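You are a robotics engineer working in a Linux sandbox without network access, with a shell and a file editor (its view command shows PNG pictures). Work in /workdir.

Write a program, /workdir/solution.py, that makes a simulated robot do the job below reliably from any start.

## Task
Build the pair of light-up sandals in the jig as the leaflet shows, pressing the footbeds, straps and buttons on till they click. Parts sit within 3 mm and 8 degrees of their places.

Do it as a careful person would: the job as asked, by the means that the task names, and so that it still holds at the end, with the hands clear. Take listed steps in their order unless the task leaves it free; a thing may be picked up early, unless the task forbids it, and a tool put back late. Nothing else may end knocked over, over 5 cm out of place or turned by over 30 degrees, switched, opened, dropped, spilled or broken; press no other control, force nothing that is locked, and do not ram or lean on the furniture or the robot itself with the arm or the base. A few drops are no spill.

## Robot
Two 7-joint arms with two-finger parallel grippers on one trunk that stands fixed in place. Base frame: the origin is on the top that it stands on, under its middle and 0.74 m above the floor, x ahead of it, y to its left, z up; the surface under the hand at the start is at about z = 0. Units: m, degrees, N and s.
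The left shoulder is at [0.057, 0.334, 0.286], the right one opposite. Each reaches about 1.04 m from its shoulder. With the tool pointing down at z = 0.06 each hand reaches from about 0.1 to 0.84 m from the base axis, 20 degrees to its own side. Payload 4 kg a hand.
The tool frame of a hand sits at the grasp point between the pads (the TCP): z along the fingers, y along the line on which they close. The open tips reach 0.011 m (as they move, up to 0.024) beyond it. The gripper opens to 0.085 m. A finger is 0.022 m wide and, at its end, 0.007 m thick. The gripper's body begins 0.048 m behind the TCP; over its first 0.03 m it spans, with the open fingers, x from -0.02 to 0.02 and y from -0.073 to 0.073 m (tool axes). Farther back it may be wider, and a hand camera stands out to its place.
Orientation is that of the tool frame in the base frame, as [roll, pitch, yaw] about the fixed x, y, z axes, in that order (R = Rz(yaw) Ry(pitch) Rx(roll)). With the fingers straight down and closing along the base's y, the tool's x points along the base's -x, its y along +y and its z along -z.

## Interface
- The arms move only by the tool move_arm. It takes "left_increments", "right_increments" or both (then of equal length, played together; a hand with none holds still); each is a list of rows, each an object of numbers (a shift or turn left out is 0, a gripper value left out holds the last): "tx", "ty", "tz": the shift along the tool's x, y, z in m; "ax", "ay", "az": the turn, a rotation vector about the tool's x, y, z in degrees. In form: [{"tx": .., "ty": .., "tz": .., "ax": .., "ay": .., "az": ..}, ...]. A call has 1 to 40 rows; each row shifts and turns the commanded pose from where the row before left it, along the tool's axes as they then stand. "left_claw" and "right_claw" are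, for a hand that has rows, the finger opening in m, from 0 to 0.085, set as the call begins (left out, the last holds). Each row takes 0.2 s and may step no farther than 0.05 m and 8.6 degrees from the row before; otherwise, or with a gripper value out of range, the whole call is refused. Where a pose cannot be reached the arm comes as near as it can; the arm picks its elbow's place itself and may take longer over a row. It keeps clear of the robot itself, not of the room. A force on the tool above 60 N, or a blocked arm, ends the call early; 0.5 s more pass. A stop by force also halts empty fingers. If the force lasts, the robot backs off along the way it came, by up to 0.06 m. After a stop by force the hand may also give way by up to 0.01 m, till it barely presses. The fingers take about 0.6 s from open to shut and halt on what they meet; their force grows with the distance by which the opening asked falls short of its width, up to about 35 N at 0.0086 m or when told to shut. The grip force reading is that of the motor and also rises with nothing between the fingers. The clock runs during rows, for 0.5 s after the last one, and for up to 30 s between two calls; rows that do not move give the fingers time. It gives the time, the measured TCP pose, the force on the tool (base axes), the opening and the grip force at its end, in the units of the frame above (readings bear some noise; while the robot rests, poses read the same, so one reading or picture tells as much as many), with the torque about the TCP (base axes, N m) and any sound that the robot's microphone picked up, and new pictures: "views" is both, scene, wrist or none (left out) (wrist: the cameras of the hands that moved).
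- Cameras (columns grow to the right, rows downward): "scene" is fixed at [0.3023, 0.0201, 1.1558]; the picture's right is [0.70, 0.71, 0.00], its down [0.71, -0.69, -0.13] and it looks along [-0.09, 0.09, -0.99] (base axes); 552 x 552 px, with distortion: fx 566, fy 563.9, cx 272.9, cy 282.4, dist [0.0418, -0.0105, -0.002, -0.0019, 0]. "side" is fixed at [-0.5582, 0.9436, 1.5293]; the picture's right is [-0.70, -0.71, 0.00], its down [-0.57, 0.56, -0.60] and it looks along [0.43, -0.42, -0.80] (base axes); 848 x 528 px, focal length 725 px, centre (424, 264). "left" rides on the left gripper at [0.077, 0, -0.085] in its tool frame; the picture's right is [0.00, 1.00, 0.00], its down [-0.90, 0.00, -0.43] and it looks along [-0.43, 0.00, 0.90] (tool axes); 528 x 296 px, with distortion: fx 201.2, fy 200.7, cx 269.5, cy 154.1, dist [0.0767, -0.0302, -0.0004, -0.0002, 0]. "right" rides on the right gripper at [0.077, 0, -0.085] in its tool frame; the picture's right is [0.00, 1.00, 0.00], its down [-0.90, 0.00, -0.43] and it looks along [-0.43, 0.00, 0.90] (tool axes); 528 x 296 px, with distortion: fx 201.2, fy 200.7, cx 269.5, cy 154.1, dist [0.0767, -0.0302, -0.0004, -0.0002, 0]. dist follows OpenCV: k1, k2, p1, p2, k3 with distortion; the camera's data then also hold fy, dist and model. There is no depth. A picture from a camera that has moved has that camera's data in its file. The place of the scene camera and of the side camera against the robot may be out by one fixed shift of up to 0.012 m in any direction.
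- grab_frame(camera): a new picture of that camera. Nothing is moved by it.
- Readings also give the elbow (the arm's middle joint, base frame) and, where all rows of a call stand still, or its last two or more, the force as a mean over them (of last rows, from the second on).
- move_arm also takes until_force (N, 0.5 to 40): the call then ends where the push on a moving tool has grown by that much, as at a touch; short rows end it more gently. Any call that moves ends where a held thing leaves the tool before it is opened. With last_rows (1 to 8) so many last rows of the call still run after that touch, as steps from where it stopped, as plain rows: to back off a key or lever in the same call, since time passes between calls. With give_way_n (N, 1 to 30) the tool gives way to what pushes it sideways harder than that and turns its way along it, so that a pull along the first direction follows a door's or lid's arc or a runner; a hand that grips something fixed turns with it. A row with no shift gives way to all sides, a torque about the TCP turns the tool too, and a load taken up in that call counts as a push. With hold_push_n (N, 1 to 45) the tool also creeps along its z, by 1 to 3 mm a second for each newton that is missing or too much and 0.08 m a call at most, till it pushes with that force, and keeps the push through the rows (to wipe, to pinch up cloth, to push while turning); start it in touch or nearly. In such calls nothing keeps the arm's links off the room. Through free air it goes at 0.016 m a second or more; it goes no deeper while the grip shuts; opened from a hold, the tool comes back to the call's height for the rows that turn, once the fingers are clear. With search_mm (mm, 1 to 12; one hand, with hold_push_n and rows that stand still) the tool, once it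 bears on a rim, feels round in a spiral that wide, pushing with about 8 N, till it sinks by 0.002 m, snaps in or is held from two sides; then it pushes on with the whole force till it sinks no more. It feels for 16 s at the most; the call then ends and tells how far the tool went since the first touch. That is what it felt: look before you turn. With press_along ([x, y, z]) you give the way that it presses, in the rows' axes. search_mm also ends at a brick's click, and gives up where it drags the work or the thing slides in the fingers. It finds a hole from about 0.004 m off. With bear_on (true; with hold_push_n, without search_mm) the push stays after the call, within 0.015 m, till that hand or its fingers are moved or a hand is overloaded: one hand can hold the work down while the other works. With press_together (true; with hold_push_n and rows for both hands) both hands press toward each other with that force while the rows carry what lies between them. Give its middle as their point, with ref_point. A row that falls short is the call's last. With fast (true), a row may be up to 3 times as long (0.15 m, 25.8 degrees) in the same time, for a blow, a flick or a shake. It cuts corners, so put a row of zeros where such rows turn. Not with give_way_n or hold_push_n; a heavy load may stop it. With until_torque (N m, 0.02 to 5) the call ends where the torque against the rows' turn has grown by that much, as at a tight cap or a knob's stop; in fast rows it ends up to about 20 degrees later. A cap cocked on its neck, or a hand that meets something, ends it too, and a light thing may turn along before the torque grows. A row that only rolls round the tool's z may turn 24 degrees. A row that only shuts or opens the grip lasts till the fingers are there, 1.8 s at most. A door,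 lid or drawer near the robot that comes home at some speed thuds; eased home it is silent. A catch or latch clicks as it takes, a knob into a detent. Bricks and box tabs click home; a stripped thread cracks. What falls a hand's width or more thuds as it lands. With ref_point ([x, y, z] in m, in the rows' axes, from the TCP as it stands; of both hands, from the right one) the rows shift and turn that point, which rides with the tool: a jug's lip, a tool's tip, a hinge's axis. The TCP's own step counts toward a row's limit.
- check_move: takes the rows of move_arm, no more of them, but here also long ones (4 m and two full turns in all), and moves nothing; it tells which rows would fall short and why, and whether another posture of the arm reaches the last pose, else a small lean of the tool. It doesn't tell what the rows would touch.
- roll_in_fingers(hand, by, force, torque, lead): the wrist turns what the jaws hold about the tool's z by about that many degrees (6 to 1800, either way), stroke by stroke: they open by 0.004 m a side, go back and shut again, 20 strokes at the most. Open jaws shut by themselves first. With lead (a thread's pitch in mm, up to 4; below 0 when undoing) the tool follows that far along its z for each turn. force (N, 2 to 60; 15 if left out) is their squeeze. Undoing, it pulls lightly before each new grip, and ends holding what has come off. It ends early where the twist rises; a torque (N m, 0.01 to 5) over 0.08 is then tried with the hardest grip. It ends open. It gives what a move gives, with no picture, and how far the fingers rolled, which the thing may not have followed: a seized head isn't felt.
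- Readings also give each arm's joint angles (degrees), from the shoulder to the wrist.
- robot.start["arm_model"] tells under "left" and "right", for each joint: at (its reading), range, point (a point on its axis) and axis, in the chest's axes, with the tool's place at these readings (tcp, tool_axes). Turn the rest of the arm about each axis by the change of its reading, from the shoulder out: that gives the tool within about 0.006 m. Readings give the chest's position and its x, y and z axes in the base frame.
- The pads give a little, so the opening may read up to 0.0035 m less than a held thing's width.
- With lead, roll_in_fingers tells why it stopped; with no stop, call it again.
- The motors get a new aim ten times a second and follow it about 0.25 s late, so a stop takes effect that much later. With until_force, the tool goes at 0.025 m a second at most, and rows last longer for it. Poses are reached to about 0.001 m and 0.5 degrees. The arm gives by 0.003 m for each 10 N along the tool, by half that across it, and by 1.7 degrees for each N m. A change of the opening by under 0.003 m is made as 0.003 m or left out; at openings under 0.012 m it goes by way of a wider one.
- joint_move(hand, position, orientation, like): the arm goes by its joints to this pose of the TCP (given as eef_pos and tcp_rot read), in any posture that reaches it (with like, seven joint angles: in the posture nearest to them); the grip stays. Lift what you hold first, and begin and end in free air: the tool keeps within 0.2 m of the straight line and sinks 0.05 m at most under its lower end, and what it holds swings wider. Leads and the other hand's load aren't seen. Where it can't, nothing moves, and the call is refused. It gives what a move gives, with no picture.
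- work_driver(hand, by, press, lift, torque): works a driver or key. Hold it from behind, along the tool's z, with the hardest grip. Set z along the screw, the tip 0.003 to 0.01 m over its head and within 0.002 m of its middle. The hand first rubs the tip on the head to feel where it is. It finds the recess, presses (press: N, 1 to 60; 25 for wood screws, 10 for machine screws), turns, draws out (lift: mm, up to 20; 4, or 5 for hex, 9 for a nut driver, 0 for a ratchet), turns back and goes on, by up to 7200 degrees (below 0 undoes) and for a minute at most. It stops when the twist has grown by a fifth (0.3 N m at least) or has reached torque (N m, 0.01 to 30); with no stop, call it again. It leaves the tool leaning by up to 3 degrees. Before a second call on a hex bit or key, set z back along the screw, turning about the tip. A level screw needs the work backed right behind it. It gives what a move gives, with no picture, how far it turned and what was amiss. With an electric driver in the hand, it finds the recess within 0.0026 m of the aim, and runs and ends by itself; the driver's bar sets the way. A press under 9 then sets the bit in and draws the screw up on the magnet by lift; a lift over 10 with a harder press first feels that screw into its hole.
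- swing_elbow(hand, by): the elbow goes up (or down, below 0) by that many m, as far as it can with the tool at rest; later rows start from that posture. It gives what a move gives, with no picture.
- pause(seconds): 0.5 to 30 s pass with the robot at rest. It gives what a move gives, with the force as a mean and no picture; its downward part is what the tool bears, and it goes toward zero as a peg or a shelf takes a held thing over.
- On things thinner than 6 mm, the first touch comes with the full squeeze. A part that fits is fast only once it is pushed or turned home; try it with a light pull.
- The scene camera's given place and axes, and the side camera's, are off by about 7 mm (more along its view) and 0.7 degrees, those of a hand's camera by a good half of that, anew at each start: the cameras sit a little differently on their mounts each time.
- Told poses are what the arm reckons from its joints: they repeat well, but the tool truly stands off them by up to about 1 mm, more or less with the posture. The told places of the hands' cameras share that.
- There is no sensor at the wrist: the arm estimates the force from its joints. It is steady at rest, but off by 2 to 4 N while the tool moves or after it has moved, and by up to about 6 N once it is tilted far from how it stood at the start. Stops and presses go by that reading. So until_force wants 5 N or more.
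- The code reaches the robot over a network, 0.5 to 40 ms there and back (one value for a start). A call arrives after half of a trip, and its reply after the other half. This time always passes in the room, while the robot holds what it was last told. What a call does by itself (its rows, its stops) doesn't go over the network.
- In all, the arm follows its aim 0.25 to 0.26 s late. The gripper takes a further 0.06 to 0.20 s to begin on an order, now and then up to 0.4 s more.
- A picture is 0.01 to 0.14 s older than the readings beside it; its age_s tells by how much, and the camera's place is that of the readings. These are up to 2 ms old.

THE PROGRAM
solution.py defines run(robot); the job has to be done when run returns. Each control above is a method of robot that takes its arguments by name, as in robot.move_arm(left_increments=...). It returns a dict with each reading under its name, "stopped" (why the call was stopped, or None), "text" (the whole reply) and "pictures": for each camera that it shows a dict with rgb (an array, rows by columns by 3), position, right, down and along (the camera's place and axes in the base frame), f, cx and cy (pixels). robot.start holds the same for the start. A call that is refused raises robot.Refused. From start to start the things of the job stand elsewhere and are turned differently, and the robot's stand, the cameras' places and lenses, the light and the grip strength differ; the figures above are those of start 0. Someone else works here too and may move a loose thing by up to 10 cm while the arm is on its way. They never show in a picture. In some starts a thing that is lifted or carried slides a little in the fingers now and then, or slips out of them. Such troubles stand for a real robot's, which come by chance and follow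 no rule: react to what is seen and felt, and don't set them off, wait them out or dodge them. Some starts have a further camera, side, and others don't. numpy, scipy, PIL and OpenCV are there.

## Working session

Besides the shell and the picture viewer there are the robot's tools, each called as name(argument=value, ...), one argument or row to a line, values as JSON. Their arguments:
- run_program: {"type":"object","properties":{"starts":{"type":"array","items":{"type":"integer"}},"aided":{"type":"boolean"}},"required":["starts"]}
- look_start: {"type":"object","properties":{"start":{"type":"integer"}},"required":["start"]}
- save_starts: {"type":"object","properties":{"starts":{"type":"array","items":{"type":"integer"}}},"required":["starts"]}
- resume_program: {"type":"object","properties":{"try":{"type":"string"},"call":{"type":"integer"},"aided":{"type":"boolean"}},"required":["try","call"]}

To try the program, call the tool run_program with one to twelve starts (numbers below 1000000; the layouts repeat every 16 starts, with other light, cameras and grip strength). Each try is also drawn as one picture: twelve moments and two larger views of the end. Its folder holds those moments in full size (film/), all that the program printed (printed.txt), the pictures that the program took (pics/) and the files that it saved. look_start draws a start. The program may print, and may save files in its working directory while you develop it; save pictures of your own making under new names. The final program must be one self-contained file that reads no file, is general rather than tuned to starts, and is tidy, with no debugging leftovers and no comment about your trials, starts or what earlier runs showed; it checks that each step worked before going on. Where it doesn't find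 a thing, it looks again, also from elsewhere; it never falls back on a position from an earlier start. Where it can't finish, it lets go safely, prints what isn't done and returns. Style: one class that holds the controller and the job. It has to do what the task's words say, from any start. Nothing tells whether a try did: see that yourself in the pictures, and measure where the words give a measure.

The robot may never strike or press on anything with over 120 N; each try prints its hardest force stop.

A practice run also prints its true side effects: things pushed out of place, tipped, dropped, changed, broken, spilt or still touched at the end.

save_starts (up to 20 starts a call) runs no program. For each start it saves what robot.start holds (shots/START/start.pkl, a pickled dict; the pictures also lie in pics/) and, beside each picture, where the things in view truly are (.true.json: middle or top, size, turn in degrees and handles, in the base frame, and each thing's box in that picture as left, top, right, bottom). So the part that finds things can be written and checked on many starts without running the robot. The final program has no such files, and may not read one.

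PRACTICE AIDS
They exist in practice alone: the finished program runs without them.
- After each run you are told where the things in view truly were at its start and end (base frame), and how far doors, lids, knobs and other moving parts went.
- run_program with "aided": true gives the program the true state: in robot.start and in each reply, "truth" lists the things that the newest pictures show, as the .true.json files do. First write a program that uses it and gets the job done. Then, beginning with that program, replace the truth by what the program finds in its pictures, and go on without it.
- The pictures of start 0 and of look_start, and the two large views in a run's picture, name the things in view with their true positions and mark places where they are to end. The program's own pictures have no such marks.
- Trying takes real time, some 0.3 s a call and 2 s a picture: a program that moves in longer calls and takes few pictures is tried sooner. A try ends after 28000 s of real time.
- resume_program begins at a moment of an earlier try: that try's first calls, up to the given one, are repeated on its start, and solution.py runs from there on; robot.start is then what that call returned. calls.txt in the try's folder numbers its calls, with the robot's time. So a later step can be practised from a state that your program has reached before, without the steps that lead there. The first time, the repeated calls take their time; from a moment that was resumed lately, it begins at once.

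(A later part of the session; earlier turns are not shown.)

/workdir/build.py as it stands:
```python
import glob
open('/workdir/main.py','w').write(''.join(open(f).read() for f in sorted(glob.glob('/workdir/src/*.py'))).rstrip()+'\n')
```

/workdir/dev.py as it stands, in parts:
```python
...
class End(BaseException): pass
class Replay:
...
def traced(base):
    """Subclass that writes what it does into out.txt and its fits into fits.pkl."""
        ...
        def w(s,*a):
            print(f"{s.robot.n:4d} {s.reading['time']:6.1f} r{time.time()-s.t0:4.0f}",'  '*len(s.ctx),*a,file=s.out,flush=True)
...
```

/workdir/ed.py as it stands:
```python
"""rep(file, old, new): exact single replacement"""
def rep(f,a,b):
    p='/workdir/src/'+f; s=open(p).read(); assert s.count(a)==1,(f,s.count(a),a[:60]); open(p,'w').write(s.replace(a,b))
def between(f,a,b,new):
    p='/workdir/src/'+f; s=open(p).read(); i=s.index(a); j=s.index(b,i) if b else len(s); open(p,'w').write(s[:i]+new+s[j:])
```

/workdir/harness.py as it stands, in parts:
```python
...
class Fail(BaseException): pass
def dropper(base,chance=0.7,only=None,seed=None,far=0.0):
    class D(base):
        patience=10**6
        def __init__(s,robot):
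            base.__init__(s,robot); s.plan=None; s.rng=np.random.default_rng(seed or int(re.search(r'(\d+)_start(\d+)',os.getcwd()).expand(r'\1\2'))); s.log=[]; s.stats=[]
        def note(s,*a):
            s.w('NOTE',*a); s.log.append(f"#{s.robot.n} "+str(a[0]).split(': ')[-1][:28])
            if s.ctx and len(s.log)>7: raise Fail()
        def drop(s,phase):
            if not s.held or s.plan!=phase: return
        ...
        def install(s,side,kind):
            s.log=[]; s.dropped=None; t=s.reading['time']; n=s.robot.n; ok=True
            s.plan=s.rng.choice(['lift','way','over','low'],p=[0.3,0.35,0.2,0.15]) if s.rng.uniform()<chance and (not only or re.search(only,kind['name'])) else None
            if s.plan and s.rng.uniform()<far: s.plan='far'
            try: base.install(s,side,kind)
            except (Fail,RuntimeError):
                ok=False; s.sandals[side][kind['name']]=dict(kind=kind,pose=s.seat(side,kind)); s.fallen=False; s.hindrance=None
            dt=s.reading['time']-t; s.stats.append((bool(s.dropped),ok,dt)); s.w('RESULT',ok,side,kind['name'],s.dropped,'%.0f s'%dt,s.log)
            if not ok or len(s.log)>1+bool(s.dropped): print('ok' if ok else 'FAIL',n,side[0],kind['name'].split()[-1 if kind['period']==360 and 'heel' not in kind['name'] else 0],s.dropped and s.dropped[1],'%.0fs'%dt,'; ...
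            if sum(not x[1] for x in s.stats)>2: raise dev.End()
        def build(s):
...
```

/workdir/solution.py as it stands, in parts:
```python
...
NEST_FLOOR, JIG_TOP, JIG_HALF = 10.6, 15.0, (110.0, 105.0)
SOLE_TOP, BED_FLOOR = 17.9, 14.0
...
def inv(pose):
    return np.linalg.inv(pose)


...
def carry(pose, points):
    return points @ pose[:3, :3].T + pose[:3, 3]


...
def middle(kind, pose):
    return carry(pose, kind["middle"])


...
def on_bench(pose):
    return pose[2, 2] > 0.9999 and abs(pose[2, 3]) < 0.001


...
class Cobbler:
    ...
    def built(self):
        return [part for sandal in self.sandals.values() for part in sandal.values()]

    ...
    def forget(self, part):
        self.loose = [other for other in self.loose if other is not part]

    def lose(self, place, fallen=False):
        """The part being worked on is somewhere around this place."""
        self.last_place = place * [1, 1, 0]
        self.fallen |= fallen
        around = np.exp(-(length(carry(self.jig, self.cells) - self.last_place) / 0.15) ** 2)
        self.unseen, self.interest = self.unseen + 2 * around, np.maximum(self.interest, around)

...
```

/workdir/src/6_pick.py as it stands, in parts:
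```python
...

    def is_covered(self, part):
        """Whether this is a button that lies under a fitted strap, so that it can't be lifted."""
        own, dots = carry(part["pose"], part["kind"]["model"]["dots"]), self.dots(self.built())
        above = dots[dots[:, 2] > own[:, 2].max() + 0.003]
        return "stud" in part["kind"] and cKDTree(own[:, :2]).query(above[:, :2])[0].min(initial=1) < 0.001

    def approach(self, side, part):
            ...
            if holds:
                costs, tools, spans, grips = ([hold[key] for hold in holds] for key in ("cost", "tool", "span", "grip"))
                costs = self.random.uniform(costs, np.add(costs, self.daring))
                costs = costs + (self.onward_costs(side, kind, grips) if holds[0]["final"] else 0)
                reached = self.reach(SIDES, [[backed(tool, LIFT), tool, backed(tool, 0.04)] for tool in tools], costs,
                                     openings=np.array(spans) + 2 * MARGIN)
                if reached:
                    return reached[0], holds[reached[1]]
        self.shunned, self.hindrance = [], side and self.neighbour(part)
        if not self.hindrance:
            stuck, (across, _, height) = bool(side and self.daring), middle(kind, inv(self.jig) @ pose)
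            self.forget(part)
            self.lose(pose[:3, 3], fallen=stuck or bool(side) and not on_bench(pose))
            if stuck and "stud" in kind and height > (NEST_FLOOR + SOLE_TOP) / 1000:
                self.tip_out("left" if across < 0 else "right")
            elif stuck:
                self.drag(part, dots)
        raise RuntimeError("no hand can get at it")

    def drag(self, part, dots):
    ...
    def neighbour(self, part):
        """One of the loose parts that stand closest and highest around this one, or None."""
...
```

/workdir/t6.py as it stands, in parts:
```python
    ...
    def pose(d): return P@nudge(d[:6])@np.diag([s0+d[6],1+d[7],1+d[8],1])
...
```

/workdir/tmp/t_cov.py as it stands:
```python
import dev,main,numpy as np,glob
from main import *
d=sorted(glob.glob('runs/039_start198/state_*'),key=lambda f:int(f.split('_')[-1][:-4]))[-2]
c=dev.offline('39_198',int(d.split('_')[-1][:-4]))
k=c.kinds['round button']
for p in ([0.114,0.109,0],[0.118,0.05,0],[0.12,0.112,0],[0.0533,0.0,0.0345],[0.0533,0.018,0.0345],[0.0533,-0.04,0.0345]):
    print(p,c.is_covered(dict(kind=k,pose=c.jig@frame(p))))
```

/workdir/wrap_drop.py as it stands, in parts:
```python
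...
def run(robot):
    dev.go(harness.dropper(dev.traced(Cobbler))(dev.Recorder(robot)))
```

```bash
cd /workdir && cat > tmp/e.py <<'EOF'
from ed import *
rep('6_pick.py','''    def is_covered(self, part):
        """Whether this is a button that lies under a fitted strap, so that it can't be lifted."""
        own, dots = carry(part["pose"], part["kind"]["model"]["dots"]), self.dots(self.built())
        above = dots[dots[:, 2] > own[:, 2].max() + 0.003]
        return "stud" in part["kind"] and cKDTree(own[:, :2]).query(above[:, :2])[0].min(initial=1) < 0.001
''','''    def sandal_under(self, part):
        """If this is a button that lies loose on a sandal, the side of that sandal; otherwise None."""
        across, _, height = middle(part["kind"], inv(self.jig) @ part["pose"])
        if "stud" in part["kind"] and height > (NEST_FLOOR + SOLE_TOP) / 1000:
            return "left" if across < 0 else "right"
        return None

    def is_covered(self, part):
        """Whether this is a button that lies under a fitted strap, so that it can't be lifted."""
        own, dots = carry(part["pose"], part["kind"]["model"]["dots"]), self.dots(self.built())
        above = dots[dots[:, 2] > own[:, 2].max() + 0.003]
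        return self.sandal_under(part) and cKDTree(own[:, :2]).query(above[:, :2])[0].min(initial=1) < 0.001
''')
rep('6_pick.py','''        self.shunned, self.hindrance = [], side and self.neighbour(part)
        if not self.hindrance:
            stuck, (across, _, height) = bool(side and self.daring), middle(kind, inv(self.jig) @ pose)
            self.forget(part)
            self.lose(pose[:3, 3], fallen=stuck or bool(side) and not on_bench(pose))
            if stuck and "stud" in kind and height > (NEST_FLOOR + SOLE_TOP) / 1000:
                self.tip_out("left" if across < 0 else "right")
            elif stuck:
                self.drag(part, dots)
        raise RuntimeError("no hand can get at it")
''','''        self.make_way(side, part, dots)
        raise RuntimeError("no hand can get at it")

    def make_way(self, side, part, dots):
        """For a part that can't be gripped: have a neighbour moved, or else look anew and, later on, shift the part."""
        self.shunned, self.hindrance = [], side and self.neighbour(part)
        if self.hindrance:
            return
        stuck = bool(side and self.daring)
        self.forget(part)
        self.lose(part["pose"][:3, 3], fallen=stuck or bool(side) and not on_bench(part["pose"]))
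        if stuck and self.sandal_under(part):
            self.tip_out(self.sandal_under(part))
        elif stuck:
            self.drag(part, dots)
''')
rep('../harness.py','def dropper(base,chance=0.7,only=None,seed=None,far=0.0):','def dropper(base,chance=0.7,only=None,seed=None,far=0.0,limit=1e9):')
rep('../harness.py','''            if s.ctx and len(s.log)>7: raise Fail()
''','''            if s.ctx and len(s.log)>11: raise Fail()
        def look(s,camera):
            if s.reading['time']>limit: print('TIME',s.robot.n,'; '.join(s.log)); raise dev.End()
            return base.look(s,camera)
        def drag(s,part,dots):
            s.w('DRAG',(middle(part['kind'],part['pose'])*1e3).round()); s.log.append('drag')
            return base.drag(s,part,dots)
        def tip_out(s,side):
            s.w('TIP',side); s.log.append(f'#{s.robot.n} TIP'); base.tip_out(s,side); s.w('TIPPED',len(s.sandals[side]))
''')
rep('../harness.py',"if sum(not x[1] for x in s.stats)>2: raise dev.End()","if not ok: raise dev.End()")
rep('../wrap_drop.py','dev.traced(Cobbler))','dev.traced(Cobbler),chance=0.8,far=0.1,limit=2100)')
EOF
./py tmp/e.py && python3 build.py; awk 'length>120' src/*.py; ./py tmp/t_cov.py; cp wrap_drop.py solution.py; cat solution.py
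```

```text
[0.114, 0.109, 0] None
[0.118, 0.05, 0] None
[0.12, 0.112, 0] None
[0.0533, 0.0, 0.0345] True
[0.0533, 0.018, 0.0345] False
[0.0533, -0.04, 0.0345] False
import sys; sys.path.insert(0,'/workdir')
from main import *
import dev,harness
def run(robot):
    dev.go(harness.dropper(dev.traced(Cobbler),chance=0.8,far=0.1,limit=2100)(dev.Recorder(robot)))
```

run_program(
  starts=[222,223,224,225,226,227,228,229,230,231,232,233],
  aided=true,
)

```text
start 222: the program ran to its end; ended at 2103 s after 1098 calls; force stops 0; side effects: none; picture: runs/041_start222/film.png
truly, at the start (base frame, m): left outsole middle [0.244, 0.216, 0.009], turned -92.0 degrees; light module middle [0.266, 0.525, 0.004], turned 144.0 degrees; arch shank middle [0.279, 0.475, 0.004], turned -107.0 degrees; ball cushion middle [0.159, 0.343, 0.004], turned 155.0 degrees; right outsole middle [0.266, -0.173, 0.009], turned -89.0 degrees; light module middle [0.13, -0.441, 0.004], turned -34.0 degrees; arch shank middle [0.221, -0.435, 0.004], turned -57.0 degrees; ball cushion middle [0.437, -0.259, 0.004], turned 26.0 degrees; left footbed middle [0.231, -0.309, 0.005], turned -68.0 degrees; toe strap middle [0.097, 0.406, 0.025], turned 169.0 degrees; flower button middle [0.395, 0.252, 0.005], turned -163.0 degrees; instep strap middle [0.088, 0.168, 0.03], turned 145.0 degrees; round button middle [0.43, 0.306, 0.005], turned -59.0 degrees; heel strap middle [0.498, 0.557, 0.023], turned -173.0 degrees; right footbed middle [0.283, 0.324, 0.005], turned -76.0 degrees; toe strap middle [0.233, -0.511, 0.025], turned 66.0 degrees
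truly, at the end (base frame, m): left outsole middle [0.277, 0.073, 0.019], turned -90.0 degrees; light module middle [0.221, 0.073, 0.019], turned 90.0 degrees; arch shank middle [0.265, 0.073, 0.019], turned 92.0 degrees; ball cushion middle [0.318, 0.073, 0.019], turned 160.0 degrees; right outsole middle [0.277, -0.033, 0.019], turned -90.0 degrees; light module middle [0.221, -0.034, 0.019], turned -88.0 degrees; arch shank middle [0.267, -0.034, 0.019], turned 91.0 degrees; ball cushion middle [0.318, -0.032, 0.019], turned 114.0 degrees; left footbed middle [0.277, 0.073, 0.029], turned -91.0 degrees; toe strap middle [0.316, 0.073, 0.044], turned 90.0 degrees; flower button middle [0.395, 0.252, 0.005], turned -163.0 degrees; instep strap middle [0.274, 0.073, 0.049], turned 90.0 degrees; round button middle [0.274, 0.073, 0.08], turned -73.0 degrees; heel strap middle [0.211, 0.073, 0.042], turned -90.0 degrees; right footbed middle [0.277, -0.033, 0.029], turned -89.0 degrees; toe strap middle [0.316, -0.033, 0.044], turned 91.0 degrees
TIME 1098 #1091 it slipped out of the finger
drops 11 failed 0 of 17
gave up
refusals 0 real 2190

start 223: the program ran to its end; ended at 2115 s after 947 calls; force stops 0; side effects: none; picture: runs/041_start223/film.png
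truly, at the start (base frame, m): left outsole middle [0.311, 0.357, 0.009], turned -99.0 degrees; light module middle [0.253, 0.565, 0.004], turned -75.0 degrees; arch shank middle [0.215, 0.623, 0.004], turned -106.0 degrees; ball cushion middle [0.451, 0.452, 0.004], turned 156.0 degrees; right outsole middle [0.161, 0.006, 0.009], turned -112.0 degrees; light module middle [0.206, -0.242, 0.004], turned -169.0 degrees; arch shank middle [0.117, -0.194, 0.004], turned -79.0 degrees; ball cushion middle [0.417, -0.007, 0.004], turned -145.0 degrees; left footbed middle [0.25, -0.119, 0.005], turned -97.0 degrees; toe strap middle [0.161, 0.699, 0.025], turned -41.0 degrees; flower button middle [0.17, 0.456, 0.005], turned -78.0 degrees; instep strap middle [0.417, 0.601, 0.03], turned 50.0 degrees; round button middle [0.317, 0.696, 0.005], turned -129.0 degrees; heel strap middle [0.074, 0.521, 0.023], turned -171.0 degrees; right footbed middle [0.302, 0.486, 0.005], turned -106.0 degrees; toe strap middle [0.028, -0.211, 0.025], turned 84.0 degrees
truly, at the end (base frame, m): left outsole middle [0.277, 0.223, 0.019], turned -90.0 degrees; light module middle [0.221, 0.224, 0.019], turned -90.0 degrees; ball cushion middle [0.318, 0.224, 0.019], turned 130.0 degrees; right outsole middle [0.276, 0.117, 0.019], turned -90.0 degrees; light module middle [0.22, 0.117, 0.019], turned -89.0 degrees; arch shank middle [0.265, 0.117, 0.019], turned -89.0 degrees; ball cushion middle [0.317, 0.118, 0.019], turned -59.0 degrees; left footbed middle [0.277, 0.223, 0.029], turned -90.0 degrees; toe strap middle [0.161, 0.699, 0.025], turned -41.0 degrees; flower button middle [0.17, 0.456, 0.005], turned -78.0 degrees; instep strap middle [0.417, 0.601, 0.03], turned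 50.0 degrees; round button middle [0.317, 0.696, 0.005], turned -129.0 degrees; heel strap middle [0.074, 0.521, 0.023], turned -171.0 degrees; right footbed middle [0.527, 0.695, 0.005], turned -92.0 degrees; toe strap middle [0.028, -0.211, 0.025], turned 84.0 degrees; flower button middle [0.212, -0.366, 0.005], turned -114.0 degrees
ok 310 l light lift 345s #378 it isn't where it was; #412 it has slid in the fingers 3
TIME 947 #943 it slipped out of the finger
drops 7 failed 0 of 9
gave up
refusals 0 real 2258

start 224: the program ran to its end; ended at 2101 s after 974 calls; force stops 0; side effects: none; picture: runs/041_start224/film.png
truly, at the start (base frame, m): left outsole middle [0.219, 0.353, 0.009], turned -96.0 degrees; light module middle [0.244, 0.709, 0.004], turned -136.0 degrees; arch shank middle [0.336, 0.633, 0.004], turned -110.0 degrees; ball cushion middle [0.079, 0.432, 0.004], turned -171.0 degrees; right outsole middle [0.334, 0.018, 0.009], turned -98.0 degrees; light module middle [0.378, -0.252, 0.004], turned -174.0 degrees; arch shank middle [0.331, -0.254, 0.004], turned -91.0 degrees; ball cushion middle [0.098, -0.084, 0.004], turned 46.0 degrees; left footbed middle [0.271, -0.118, 0.005], turned -94.0 degrees; toe strap middle [0.116, 0.641, 0.025], turned -154.0 degrees; flower button middle [0.387, 0.501, 0.005], turned -124.0 degrees; instep strap middle [0.418, 0.196, 0.03], turned -137.0 degrees; round button middle [0.449, 0.099, 0.005], turned -141.0 degrees; heel strap middle [0.432, 0.434, 0.023], turned -68.0 degrees; right footbed middle [0.268, 0.486, 0.005], turned -61.0 degrees; toe strap middle [0.509, -0.094, 0.025], turned 177.0 degrees
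truly, at the end (base frame, m): left outsole middle [0.277, 0.224, 0.019], turned -90.0 degrees; light module middle [0.221, 0.224, 0.019], turned 91.0 degrees; arch shank middle [0.266, 0.224, 0.019], turned 90.0 degrees; ball cushion middle [0.318, 0.224, 0.019], turned 176.0 degrees; right outsole middle [0.276, 0.117, 0.019], turned -91.0 degrees; light module middle [0.221, 0.117, 0.019], turned 88.0 degrees; arch shank middle [0.266, 0.117, 0.019], turned 90.0 degrees; ball cushion middle [0.318, 0.116, 0.019], turned 104.0 degrees; left footbed middle [0.277, 0.224, 0.029], turned -90.0 degrees; toe strap middle [0.316, 0.224, 0.044], turned -90.0 degrees; flower button middle [0.387, 0.501, 0.005], turned -124.0 degrees; instep strap middle [0.418, 0.196, 0.03], turned -137.0 degrees; round button middle [0.449, 0.099, 0.005], turned -141.0 degrees; heel strap middle [0.432, 0.434, 0.023], turned -68.0 degrees; right footbed middle [0.276, 0.117, 0.029], turned -91.0 degrees; toe strap middle [0.317, -0.002, 0.023], turned -115.0 degrees
ok 726 r footbed over 260s #787 it has slid in the fingers; #805 it has slid in the fingers 3
TIME 974 #961 it slipped out of the finger
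drops 7 failed 0 of 11
gave up
refusals 1 real 2408

start 225: the program ran to its end; ended at 982 s after 383 calls; force stops 0; side effects: none; picture: runs/041_start225/film.png
truly, at the start (base frame, m): left outsole middle [0.272, 0.24, 0.009], turned -92.0 degrees; light module middle [0.092, 0.41, 0.004], turned -144.0 degrees; arch shank middle [0.248, 0.574, 0.004], turned -110.0 degrees; ball cushion middle [0.009, 0.466, 0.004], turned -24.0 degrees; right outsole middle [0.316, -0.083, 0.009], turned -91.0 degrees; light module middle [0.266, -0.425, 0.004], turned -28.0 degrees; arch shank middle [0.168, -0.404, 0.004], turned -49.0 degrees; ball cushion middle [0.493, -0.369, 0.004], turned 133.0 degrees; left footbed middle [0.216, -0.212, 0.005], turned -123.0 degrees; toe strap middle [0.116, 0.585, 0.025], turned 108.0 degrees; flower button middle [0.195, 0.435, 0.005], turned -122.0 degrees; instep strap middle [0.417, 0.279, 0.03], turned 43.0 degrees; round button middle [0.212, 0.508, 0.005], turned -42.0 degrees; heel strap middle [0.333, 0.498, 0.023], turned -97.0 degrees; right footbed middle [0.345, 0.384, 0.005], turned -89.0 degrees; toe strap middle [0.187, -0.495, 0.025], turned -164.0 degrees
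truly, at the end (base frame, m): left outsole middle [0.276, 0.123, 0.019], turned -90.0 degrees; light module middle [0.22, 0.123, 0.019], turned -89.0 degrees; arch shank middle [0.248, 0.574, 0.004], turned -110.0 degrees; ball cushion middle [0.009, 0.466, 0.004], turned -24.0 degrees; right outsole middle [0.277, 0.017, 0.019], turned -89.0 degrees; light module middle [0.39, 0.8, 0.004], turned 84.0 degrees; arch shank middle [0.168, -0.404, 0.004], turned -49.0 degrees; ball cushion middle [0.493, -0.369, 0.004], turned 133.0 degrees; left footbed middle [0.213, -0.217, 0.005], turned -122.0 degrees; toe strap middle [0.116, 0.585, 0.025], turned 108.0 degrees; flower button middle [0.195, 0.435, 0.005], turned -122.0 degrees; instep strap middle [0.417, 0.279, 0.03], turned 43.0 degrees; round button middle [0.212, 0.508, 0.005], turned -42.0 degrees; heel strap middle [0.333, 0.498, 0.023], turned -97.0 degrees; right footbed middle [0.345, 0.384, 0.005], turned -89.0 degrees; toe strap middle [0.187, -0.495, 0.025], turned -164.0 degrees
ok 158 l light way 253s #176 the fingers didn't get hold ; #208 it slipped out of the finger 3
FAIL 275 r light far 339s  1
drops 3 failed 1 of 4
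gave up
refusals 0 real 1009

start 226: the program ran to its end; ended at 1591 s after 667 calls; force stops 0; side effects: as shank r is still touched; picture: runs/041_start226/film.png
truly, at the start (base frame, m): left outsole middle [0.221, 0.24, 0.009], turned -84.0 degrees; light module middle [0.016, 0.403, 0.004], turned -157.0 degrees; arch shank middle [0.263, 0.512, 0.004], turned -122.0 degrees; ball cushion middle [0.062, 0.566, 0.004], turned 129.0 degrees; right outsole middle [0.158, -0.094, 0.009], turned -116.0 degrees; light module middle [-0.004, -0.133, 0.004], turned -159.0 degrees; arch shank middle [0.189, -0.346, 0.004], turned -57.0 degrees; ball cushion middle [-0.006, -0.215, 0.004], turned 157.0 degrees; left footbed middle [0.208, -0.242, 0.005], turned -94.0 degrees; toe strap middle [0.396, 0.301, 0.025], turned 108.0 degrees; flower button middle [0.362, 0.193, 0.005], turned -51.0 degrees; instep strap middle [0.248, 0.582, 0.03], turned 123.0 degrees; round button middle [0.261, 0.454, 0.005], turned -20.0 degrees; heel strap middle [0.366, 0.507, 0.023], turned -32.0 degrees; right footbed middle [0.216, 0.389, 0.005], turned -98.0 degrees; toe strap middle [0.35, -0.255, 0.025], turned -6.0 degrees
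truly, at the end (base frame, m): left outsole middle [0.276, 0.124, 0.019], turned -90.0 degrees; light module middle [0.221, 0.123, 0.019], turned 91.0 degrees; arch shank middle [0.265, 0.123, 0.019], turned 91.0 degrees; ball cushion middle [0.062, 0.566, 0.004], turned 129.0 degrees; right outsole middle [0.276, 0.017, 0.017], turned -90.0 degrees; light module middle [0.22, 0.017, 0.018], turned -90.0 degrees; arch shank middle [0.265, 0.017, 0.02], turned -104.0 degrees; ball cushion middle [-0.006, -0.215, 0.004], turned 157.0 degrees; left footbed middle [0.211, -0.268, 0.005], turned -97.0 degrees; toe strap middle [0.396, 0.301, 0.025], turned 108.0 degrees; flower button middle [0.362, 0.193, 0.005], turned -51.0 degrees; instep strap middle [0.248, 0.582, 0.03], turned 123.0 degrees; round button middle [0.261, 0.454, 0.005], turned -20.0 degrees; heel strap middle [0.366, 0.507, 0.023], turned -32.0 degrees; right footbed middle [0.216, 0.389, 0.005], turned -98.0 degrees; toe strap middle [0.35, -0.255, 0.025], turned -6.0 degrees
FAIL 434 r arch over 543s #477 no hand can get at it; #499 no hand can get at it; #520 no hand can get at it 12
drops 5 failed 1 of 6
gave up
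refusals 0 real 1884

start 227: the program ran to its end; ended at 1063 s after 424 calls; force stops 0; side effects: none; picture: runs/041_start227/film.png
truly, at the start (base frame, m): left outsole middle [0.22, 0.098, 0.009], turned -91.0 degrees; light module middle [0.343, 0.029, 0.004], turned -167.0 degrees; arch shank middle [0.079, 0.256, 0.004], turned -124.0 degrees; ball cushion middle [0.457, 0.208, 0.004], turned -83.0 degrees; right outsole middle [0.274, -0.233, 0.009], turned -87.0 degrees; light module middle [-0.029, -0.453, 0.004], turned -149.0 degrees; arch shank middle [0.215, -0.541, 0.004], turned -110.0 degrees; ball cushion middle [0.084, -0.454, 0.004], turned -155.0 degrees; left footbed middle [0.25, -0.356, 0.005], turned -65.0 degrees; toe strap middle [0.152, 0.465, 0.025], turned -31.0 degrees; flower button middle [0.428, 0.327, 0.005], turned -178.0 degrees; instep strap middle [-0.055, 0.159, 0.03], turned 126.0 degrees; round button middle [0.235, 0.3, 0.005], turned -81.0 degrees; heel strap middle [-0.067, 0.339, 0.023], turned -169.0 degrees; right footbed middle [0.26, 0.23, 0.005], turned -102.0 degrees; toe strap middle [0.155, -0.622, 0.025], turned 86.0 degrees
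truly, at the end (base frame, m): left outsole middle [0.227, -0.027, 0.019], turned -90.0 degrees; light module middle [0.171, -0.027, 0.019], turned 91.0 degrees; arch shank middle [0.079, 0.256, 0.004], turned -124.0 degrees; ball cushion middle [0.457, 0.208, 0.004], turned -83.0 degrees; right outsole middle [0.226, -0.133, 0.019], turned -90.0 degrees; arch shank middle [0.215, -0.541, 0.004], turned -110.0 degrees; ball cushion middle [0.084, -0.454, 0.004], turned -155.0 degrees; left footbed middle [0.25, -0.356, 0.005], turned -65.0 degrees; toe strap middle [0.152, 0.465, 0.025], turned -31.0 degrees; flower button middle [0.428, 0.327, 0.005], turned -178.0 degrees; instep strap middle [-0.055, 0.159, 0.03], turned 126.0 degrees; round button middle [0.235, 0.3, 0.005], turned -81.0 degrees; heel strap middle [-0.067, 0.339, 0.023], turned -169.0 degrees; right footbed middle [0.26, 0.23, 0.005], turned -102.0 degrees; toe strap middle [0.155, -0.622, 0.025], turned 86.0 degrees; flower button middle [0.378, -0.39, 0.005], turned 150.0 degrees
ok 125 r outsole way 254s #156 no hand can get at it; #157 no hand can get at it 3
FAIL 321 r light far 299s  1
drops 4 failed 1 of 4
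gave up
refusals 1 real 1056

start 228: the program ran to its end; ended at 2106 s after 996 calls; force stops 0; side effects: as heel l is still touched; picture: runs/041_start228/film.png
truly, at the start (base frame, m): left outsole middle [0.277, 0.146, 0.009], turned -105.0 degrees; light module middle [0.233, 0.487, 0.004], turned -132.0 degrees; arch shank middle [0.166, 0.462, 0.004], turned -95.0 degrees; ball cushion middle [0.412, 0.001, 0.004], turned -57.0 degrees; right outsole middle [0.241, -0.221, 0.009], turned -95.0 degrees; light module middle [0.123, -0.419, 0.004], turned 166.0 degrees; arch shank middle [0.221, -0.426, 0.004], turned -102.0 degrees; ball cushion middle [0.345, -0.54, 0.004], turned 91.0 degrees; left footbed middle [0.296, -0.331, 0.005], turned -93.0 degrees; toe strap middle [0.24, 0.349, 0.025], turned -49.0 degrees; flower button middle [0.475, 0.289, 0.005], turned 29.0 degrees; instep strap middle [0.079, 0.248, 0.03], turned 173.0 degrees; round button middle [0.418, 0.263, 0.005], turned -20.0 degrees; heel strap middle [0.346, 0.454, 0.023], turned 127.0 degrees; right footbed middle [0.251, 0.258, 0.005], turned -90.0 degrees; toe strap middle [0.44, -0.464, 0.025], turned -35.0 degrees
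truly, at the end (base frame, m): left outsole middle [0.277, 0.023, 0.019], turned -90.0 degrees; light module middle [0.221, 0.024, 0.019], turned 90.0 degrees; arch shank middle [0.265, 0.023, 0.019], turned 89.0 degrees; right outsole middle [0.277, -0.083, 0.019], turned -90.0 degrees; arch shank middle [0.266, -0.083, 0.019], turned 90.0 degrees; ball cushion middle [0.318, -0.083, 0.019], turned -176.0 degrees; left footbed middle [0.277, 0.023, 0.029], turned -91.0 degrees; toe strap middle [0.316, 0.023, 0.044], turned 89.0 degrees; flower button middle [0.475, 0.289, 0.005], turned 29.0 degrees; instep strap middle [0.274, 0.023, 0.049], turned 90.0 degrees; round button middle [0.418, 0.263, 0.005], turned -20.0 degrees; heel strap middle [0.365, 0.179, 0.117], turned 0.0 degrees; right footbed middle [0.277, -0.083, 0.029], turned -89.0 degrees; toe strap middle [0.316, -0.083, 0.044], turned -90.0 degrees; flower button middle [0.418, -0.114, 0.005], turned -41.0 degrees; instep strap middle [0.274, -0.084, 0.049], turned -90.0 degrees
TIME 996 #955 it slipped out of the finger
drops 13 failed 0 of 14
gave up
refusals 0 real 2179

start 229: the program ran to its end; ended at 2103 s after 1014 calls; force stops 0; side effects: as instep l is still touched; picture: runs/041_start229/film.png
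truly, at the start (base frame, m): left outsole middle [0.274, 0.087, 0.009], turned -91.0 degrees; light module middle [0.163, 0.368, 0.004], turned -150.0 degrees; arch shank middle [0.284, 0.366, 0.004], turned -107.0 degrees; ball cushion middle [0.346, 0.323, 0.004], turned -56.0 degrees; right outsole middle [0.274, -0.257, 0.009], turned -86.0 degrees; light module middle [0.323, -0.54, 0.004], turned 86.0 degrees; arch shank middle [0.176, -0.544, 0.004], turned -102.0 degrees; ball cushion middle [0.468, -0.373, 0.004], turned 174.0 degrees; left footbed middle [0.294, -0.36, 0.005], turned -91.0 degrees; toe strap middle [0.401, 0.055, 0.025], turned 68.0 degrees; flower button middle [0.293, 0.287, 0.005], turned -30.0 degrees; instep strap middle [0.082, 0.057, 0.03], turned 36.0 degrees; round button middle [0.115, -0.003, 0.005], turned -167.0 degrees; heel strap middle [0.153, 0.244, 0.023], turned 52.0 degrees; right footbed middle [0.29, 0.19, 0.005], turned -83.0 degrees; toe strap middle [0.217, -0.438, 0.025], turned -159.0 degrees
truly, at the end (base frame, m): left outsole middle [0.277, -0.027, 0.019], turned -90.0 degrees; light module middle [0.221, -0.027, 0.019], turned -90.0 degrees; arch shank middle [0.266, -0.027, 0.019], turned 90.0 degrees; ball cushion middle [0.318, -0.027, 0.019], turned -156.0 degrees; right outsole middle [0.277, -0.133, 0.019], turned -89.0 degrees; light module middle [0.221, -0.134, 0.019], turned -90.0 degrees; arch shank middle [0.266, -0.134, 0.019], turned -89.0 degrees; ball cushion middle [0.317, -0.132, 0.019], turned -123.0 degrees; left footbed middle [0.277, -0.027, 0.029], turned -90.0 degrees; toe strap middle [0.316, -0.027, 0.044], turned 90.0 degrees; flower button middle [0.293, 0.287, 0.005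], turned -30.0 degrees; instep strap middle [0.336, 0.22, 0.14], turned 0.0 degrees; round button middle [0.114, -0.002, 0.005], turned -167.0 degrees; heel strap middle [0.153, 0.244, 0.023], turned 52.0 degrees; right footbed middle [0.277, -0.133, 0.029], turned -89.0 degrees; toe strap middle [0.316, -0.133, 0.044], turned 91.0 degrees
TIME 1014 #983 it slipped out of the finger
drops 10 failed 0 of 13
gave up
refusals 0 real 2202

start 230: the program ran to its end; ended at 2111 s after 909 calls; force stops 0; side effects: none; picture: runs/041_start230/film.png
truly, at the start (base frame, m): left outsole middle [0.169, 0.041, 0.009], turned -79.0 degrees; light module middle [0.365, 0.261, 0.004], turned -112.0 degrees; arch shank middle [0.274, 0.322, 0.004], turned -88.0 degrees; ball cushion middle [0.306, 0.241, 0.004], turned -173.0 degrees; right outsole middle [0.212, -0.318, 0.009], turned -86.0 degrees; light module middle [0.283, -0.663, 0.004], turned 122.0 degrees; arch shank middle [0.126, -0.544, 0.004], turned -53.0 degrees; ball cushion middle [-0.014, -0.459, 0.004], turned 115.0 degrees; left footbed middle [0.237, -0.436, 0.005], turned -86.0 degrees; toe strap middle [0.35, 0.051, 0.025], turned 133.0 degrees; flower button middle [0.123, 0.141, 0.005], turned -104.0 degrees; instep strap middle [0.395, 0.149, 0.03], turned -62.0 degrees; round button middle [0.055, 0.17, 0.005], turned -141.0 degrees; heel strap middle [0.204, 0.257, 0.023], turned 6.0 degrees; right footbed middle [0.24, 0.153, 0.005], turned -87.0 degrees; toe strap middle [0.101, -0.424, 0.025], turned -24.0 degrees
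truly, at the end (base frame, m): left outsole middle [0.277, -0.076, 0.019], turned -90.0 degrees; light module middle [0.221, -0.076, 0.019], turned -89.0 degrees; arch shank middle [0.266, -0.076, 0.019], turned -90.0 degrees; ball cushion middle [0.318, -0.076, 0.019], turned -94.0 degrees; right outsole middle [0.277, -0.183, 0.019], turned -90.0 degrees; light module middle [0.221, -0.184, 0.019], turned -89.0 degrees; arch shank middle [0.267, -0.183, 0.019], turned -90.0 degrees; left footbed middle [0.277, -0.076, 0.029], turned -90.0 degrees; toe strap middle [0.316, -0.076, 0.044], turned -90.0 degrees; flower button middle [0.123, 0.141, 0.005], turned -104.0 degrees; instep strap middle [0.395, 0.149, 0.03], turned -62.0 degrees; round button middle [0.055, 0.17, 0.005], turned -141.0 degrees; heel strap middle [0.201, 0.26, 0.023], turned 3.0 degrees; right footbed middle [0.277, -0.183, 0.03], turned -90.0 degrees; toe strap middle [0.284, -0.572, 0.025], turned -46.0 degrees; flower button middle [0.269, -0.583, 0.005], turned -92.0 degrees
TIME 909 #893 it slipped out of the finger
drops 7 failed 0 of 11
gave up
refusals 5 real 2311

start 231: the program ran to its end; ended at 2101 s after 554 calls; force stops 0; side effects: none; picture: runs/041_start231/film.png
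truly, at the start (base frame, m): left outsole middle [0.258, 0.072, 0.009], turned -88.0 degrees; light module middle [0.189, 0.299, 0.004], turned -42.0 degrees; arch shank middle [0.26, 0.372, 0.004], turned -124.0 degrees; ball cushion middle [0.314, 0.294, 0.004], turned 6.0 degrees; right outsole middle [0.218, -0.277, 0.009], turned -89.0 degrees; light module middle [0.389, -0.518, 0.004], turned -107.0 degrees; arch shank middle [0.14, -0.515, 0.004], turned -111.0 degrees; ball cushion middle [0.299, -0.509, 0.004], turned -12.0 degrees; left footbed middle [0.256, -0.382, 0.005], turned -89.0 degrees; toe strap middle [0.178, 0.44, 0.025], turned -42.0 degrees; flower button middle [-0.018, 0.24, 0.005], turned -30.0 degrees; instep strap middle [0.446, 0.177, 0.03], turned -116.0 degrees; round button middle [0.283, 0.428, 0.005], turned 72.0 degrees; heel strap middle [-0.043, 0.095, 0.023], turned 180.0 degrees; right footbed middle [0.25, 0.198, 0.005], turned -99.0 degrees; toe strap middle [0.312, -0.588, 0.025], turned -166.0 degrees
truly, at the end (base frame, m): left outsole middle [0.173, 0.1, 0.036], turned -176.0 degrees; light module middle [0.189, 0.299, 0.004], turned -42.0 degrees; arch shank middle [0.26, 0.372, 0.004], turned -124.0 degrees; ball cushion middle [0.314, 0.294, 0.004], turned 6.0 degrees; right outsole middle [0.218, -0.277, 0.009], turned -89.0 degrees; light module middle [0.389, -0.518, 0.004], turned -107.0 degrees; arch shank middle [0.14, -0.515, 0.004], turned -111.0 degrees; ball cushion middle [0.299, -0.509, 0.004], turned -12.0 degrees; left footbed middle [0.256, -0.382, 0.005], turned -89.0 degrees; toe strap middle [0.178, 0.44, 0.025], turned -42.0 degrees; flower button middle [-0.018, 0.24, 0.005], turned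 -30.0 degrees; instep strap middle [0.493, 0.176, 0.01], turned -108.0 degrees; round button middle [0.283, 0.428, 0.005], turned 72.0 degrees; heel strap middle [-0.043, 0.095, 0.023], turned 180.0 degrees; right footbed middle [0.246, 0.216, 0.005], turned -101.0 degrees; toe strap middle [0.312, -0.588, 0.025], turned -166.0 degrees
TIME 554 #62 it slipped out of the finger; #78 the fingers didn't get hold ; drag; #245 no hand can get at it; drag; #333 no hand can get at it
drops 0 failed 0 of 0
gave up
refusals 2 real 2390

start 232: the program ran to its end; ended at 2103 s after 907 calls; force stops 0; side effects: none; picture: runs/041_start232/film.png
truly, at the start (base frame, m): left outsole middle [0.237, 0.232, 0.009], turned -96.0 degrees; light module middle [0.377, 0.322, 0.004], turned 105.0 degrees; arch shank middle [0.319, 0.493, 0.004], turned -131.0 degrees; ball cushion middle [0.387, 0.543, 0.004], turned -122.0 degrees; right outsole middle [0.281, -0.094, 0.009], turned -86.0 degrees; light module middle [0.187, -0.3, 0.004], turned 132.0 degrees; arch shank middle [0.274, -0.35, 0.004], turned -102.0 degrees; ball cushion middle [0.339, -0.331, 0.004], turned -140.0 degrees; left footbed middle [0.294, -0.209, 0.005], turned -72.0 degrees; toe strap middle [0.146, 0.556, 0.025], turned -17.0 degrees; flower button middle [0.33, 0.446, 0.005], turned -77.0 degrees; instep strap middle [0.266, 0.603, 0.03], turned 112.0 degrees; round button middle [0.467, 0.44, 0.005], turned -59.0 degrees; heel strap middle [0.094, 0.465, 0.023], turned -106.0 degrees; right footbed middle [0.256, 0.336, 0.005], turned -96.0 degrees; toe strap middle [0.196, -0.461, 0.025], turned -45.0 degrees
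truly, at the end (base frame, m): left outsole middle [0.277, 0.123, 0.019], turned -90.0 degrees; light module middle [0.221, 0.124, 0.019], turned 90.0 degrees; arch shank middle [0.266, 0.123, 0.019], turned -90.0 degrees; ball cushion middle [0.317, 0.122, 0.019], turned 180.0 degrees; right outsole middle [0.276, 0.017, 0.019], turned -90.0 degrees; light module middle [0.22, 0.017, 0.019], turned 90.0 degrees; arch shank middle [0.265, 0.017, 0.019], turned -90.0 degrees; ball cushion middle [0.317, 0.018, 0.019], turned -68.0 degrees; left footbed middle [0.277, 0.123, 0.029], turned -91.0 degrees; toe strap middle [0.146, 0.556, 0.025], turned -17.0 degrees; flower button middle [0.33, 0.446, 0.005], turned -77.0 degrees; instep strap middle [0.266, 0.603, 0.03], turned 112.0 degrees; round button middle [0.467, 0.44, 0.005], turned -59.0 degrees; heel strap middle [0.094, 0.465, 0.023], turned -106.0 degrees; right footbed middle [0.254, 0.337, 0.005], turned -95.0 degrees; toe strap middle [0.196, -0.461, 0.025], turned -45.0 degrees
ok 214 r outsole over 484s #247 it has slid in the fingers; #325 it slipped out of the finger 3
ok 492 l arch over 457s #526 it isn't where it was; #563 the fingers didn't get hold ; #594 it slipped out of the finger 5
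TIME 907 
drops 7 failed 0 of 9
gave up
refusals 0 real 2204

start 233: the program ran to its end; ended at 1144 s after 328 calls; force stops 0; side effects: none; picture: runs/041_start233/film.png
truly, at the start (base frame, m): left outsole middle [0.209, -0.016, 0.009], turned -100.0 degrees; light module middle [0.04, -0.102, 0.004], turned 63.0 degrees; arch shank middle [0.239, 0.262, 0.004], turned -64.0 degrees; ball cushion middle [0.372, 0.367, 0.004], turned 139.0 degrees; right outsole middle [0.271, -0.362, 0.009], turned -106.0 degrees; light module middle [0.183, -0.689, 0.004], turned 68.0 degrees; arch shank middle [0.119, -0.621, 0.004], turned -48.0 degrees; ball cushion middle [0.174, -0.583, 0.004], turned -178.0 degrees; left footbed middle [0.22, -0.497, 0.005], turned -77.0 degrees; toe strap middle [0.429, 0.091, 0.025], turned 85.0 degrees; flower button middle [0.024, 0.104, 0.005], turned -36.0 degrees; instep strap middle [0.011, 0.241, 0.03], turned 75.0 degrees; round button middle [0.381, -0.01, 0.005], turned 64.0 degrees; heel strap middle [0.189, 0.353, 0.023], turned -1.0 degrees; right footbed middle [0.209, 0.119, 0.005], turned -71.0 degrees; toe strap middle [0.382, -0.621, 0.025], turned 17.0 degrees
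truly, at the end (base frame, m): left outsole middle [0.226, -0.126, 0.019], turned -90.0 degrees; light module middle [0.04, -0.102, 0.004], turned 63.0 degrees; arch shank middle [0.239, 0.262, 0.004], turned -64.0 degrees; ball cushion middle [0.369, 0.369, 0.004], turned 129.0 degrees; right outsole middle [0.527, 0.286, 0.033], turned -173.0 degrees; light module middle [0.183, -0.689, 0.004], turned 68.0 degrees; arch shank middle [0.119, -0.621, 0.004], turned -48.0 degrees; ball cushion middle [0.174, -0.583, 0.004], turned -178.0 degrees; left footbed middle [0.22, -0.497, 0.005], turned -77.0 degrees; toe strap middle [0.429, 0.091, 0.025], turned 85.0 degrees; flower button middle [0.024, 0.104, 0.005], turned -36.0 degrees; instep strap middle [0.011, 0.241, 0.03], turned 75.0 degrees; round button middle [0.381, -0.01, 0.005], turned 64.0 degrees; heel strap middle [0.189, 0.353, 0.023], turned -1.0 degrees; right footbed middle [0.209, 0.119, 0.005], turned -71.0 degrees; toe strap middle [0.382, -0.621, 0.025], turned 17.0 degrees
FAIL 103 r outsole lift 846s #146 it slipped out of the finger 2
drops 2 failed 1 of 2
gave up
refusals 0 real 1355
```

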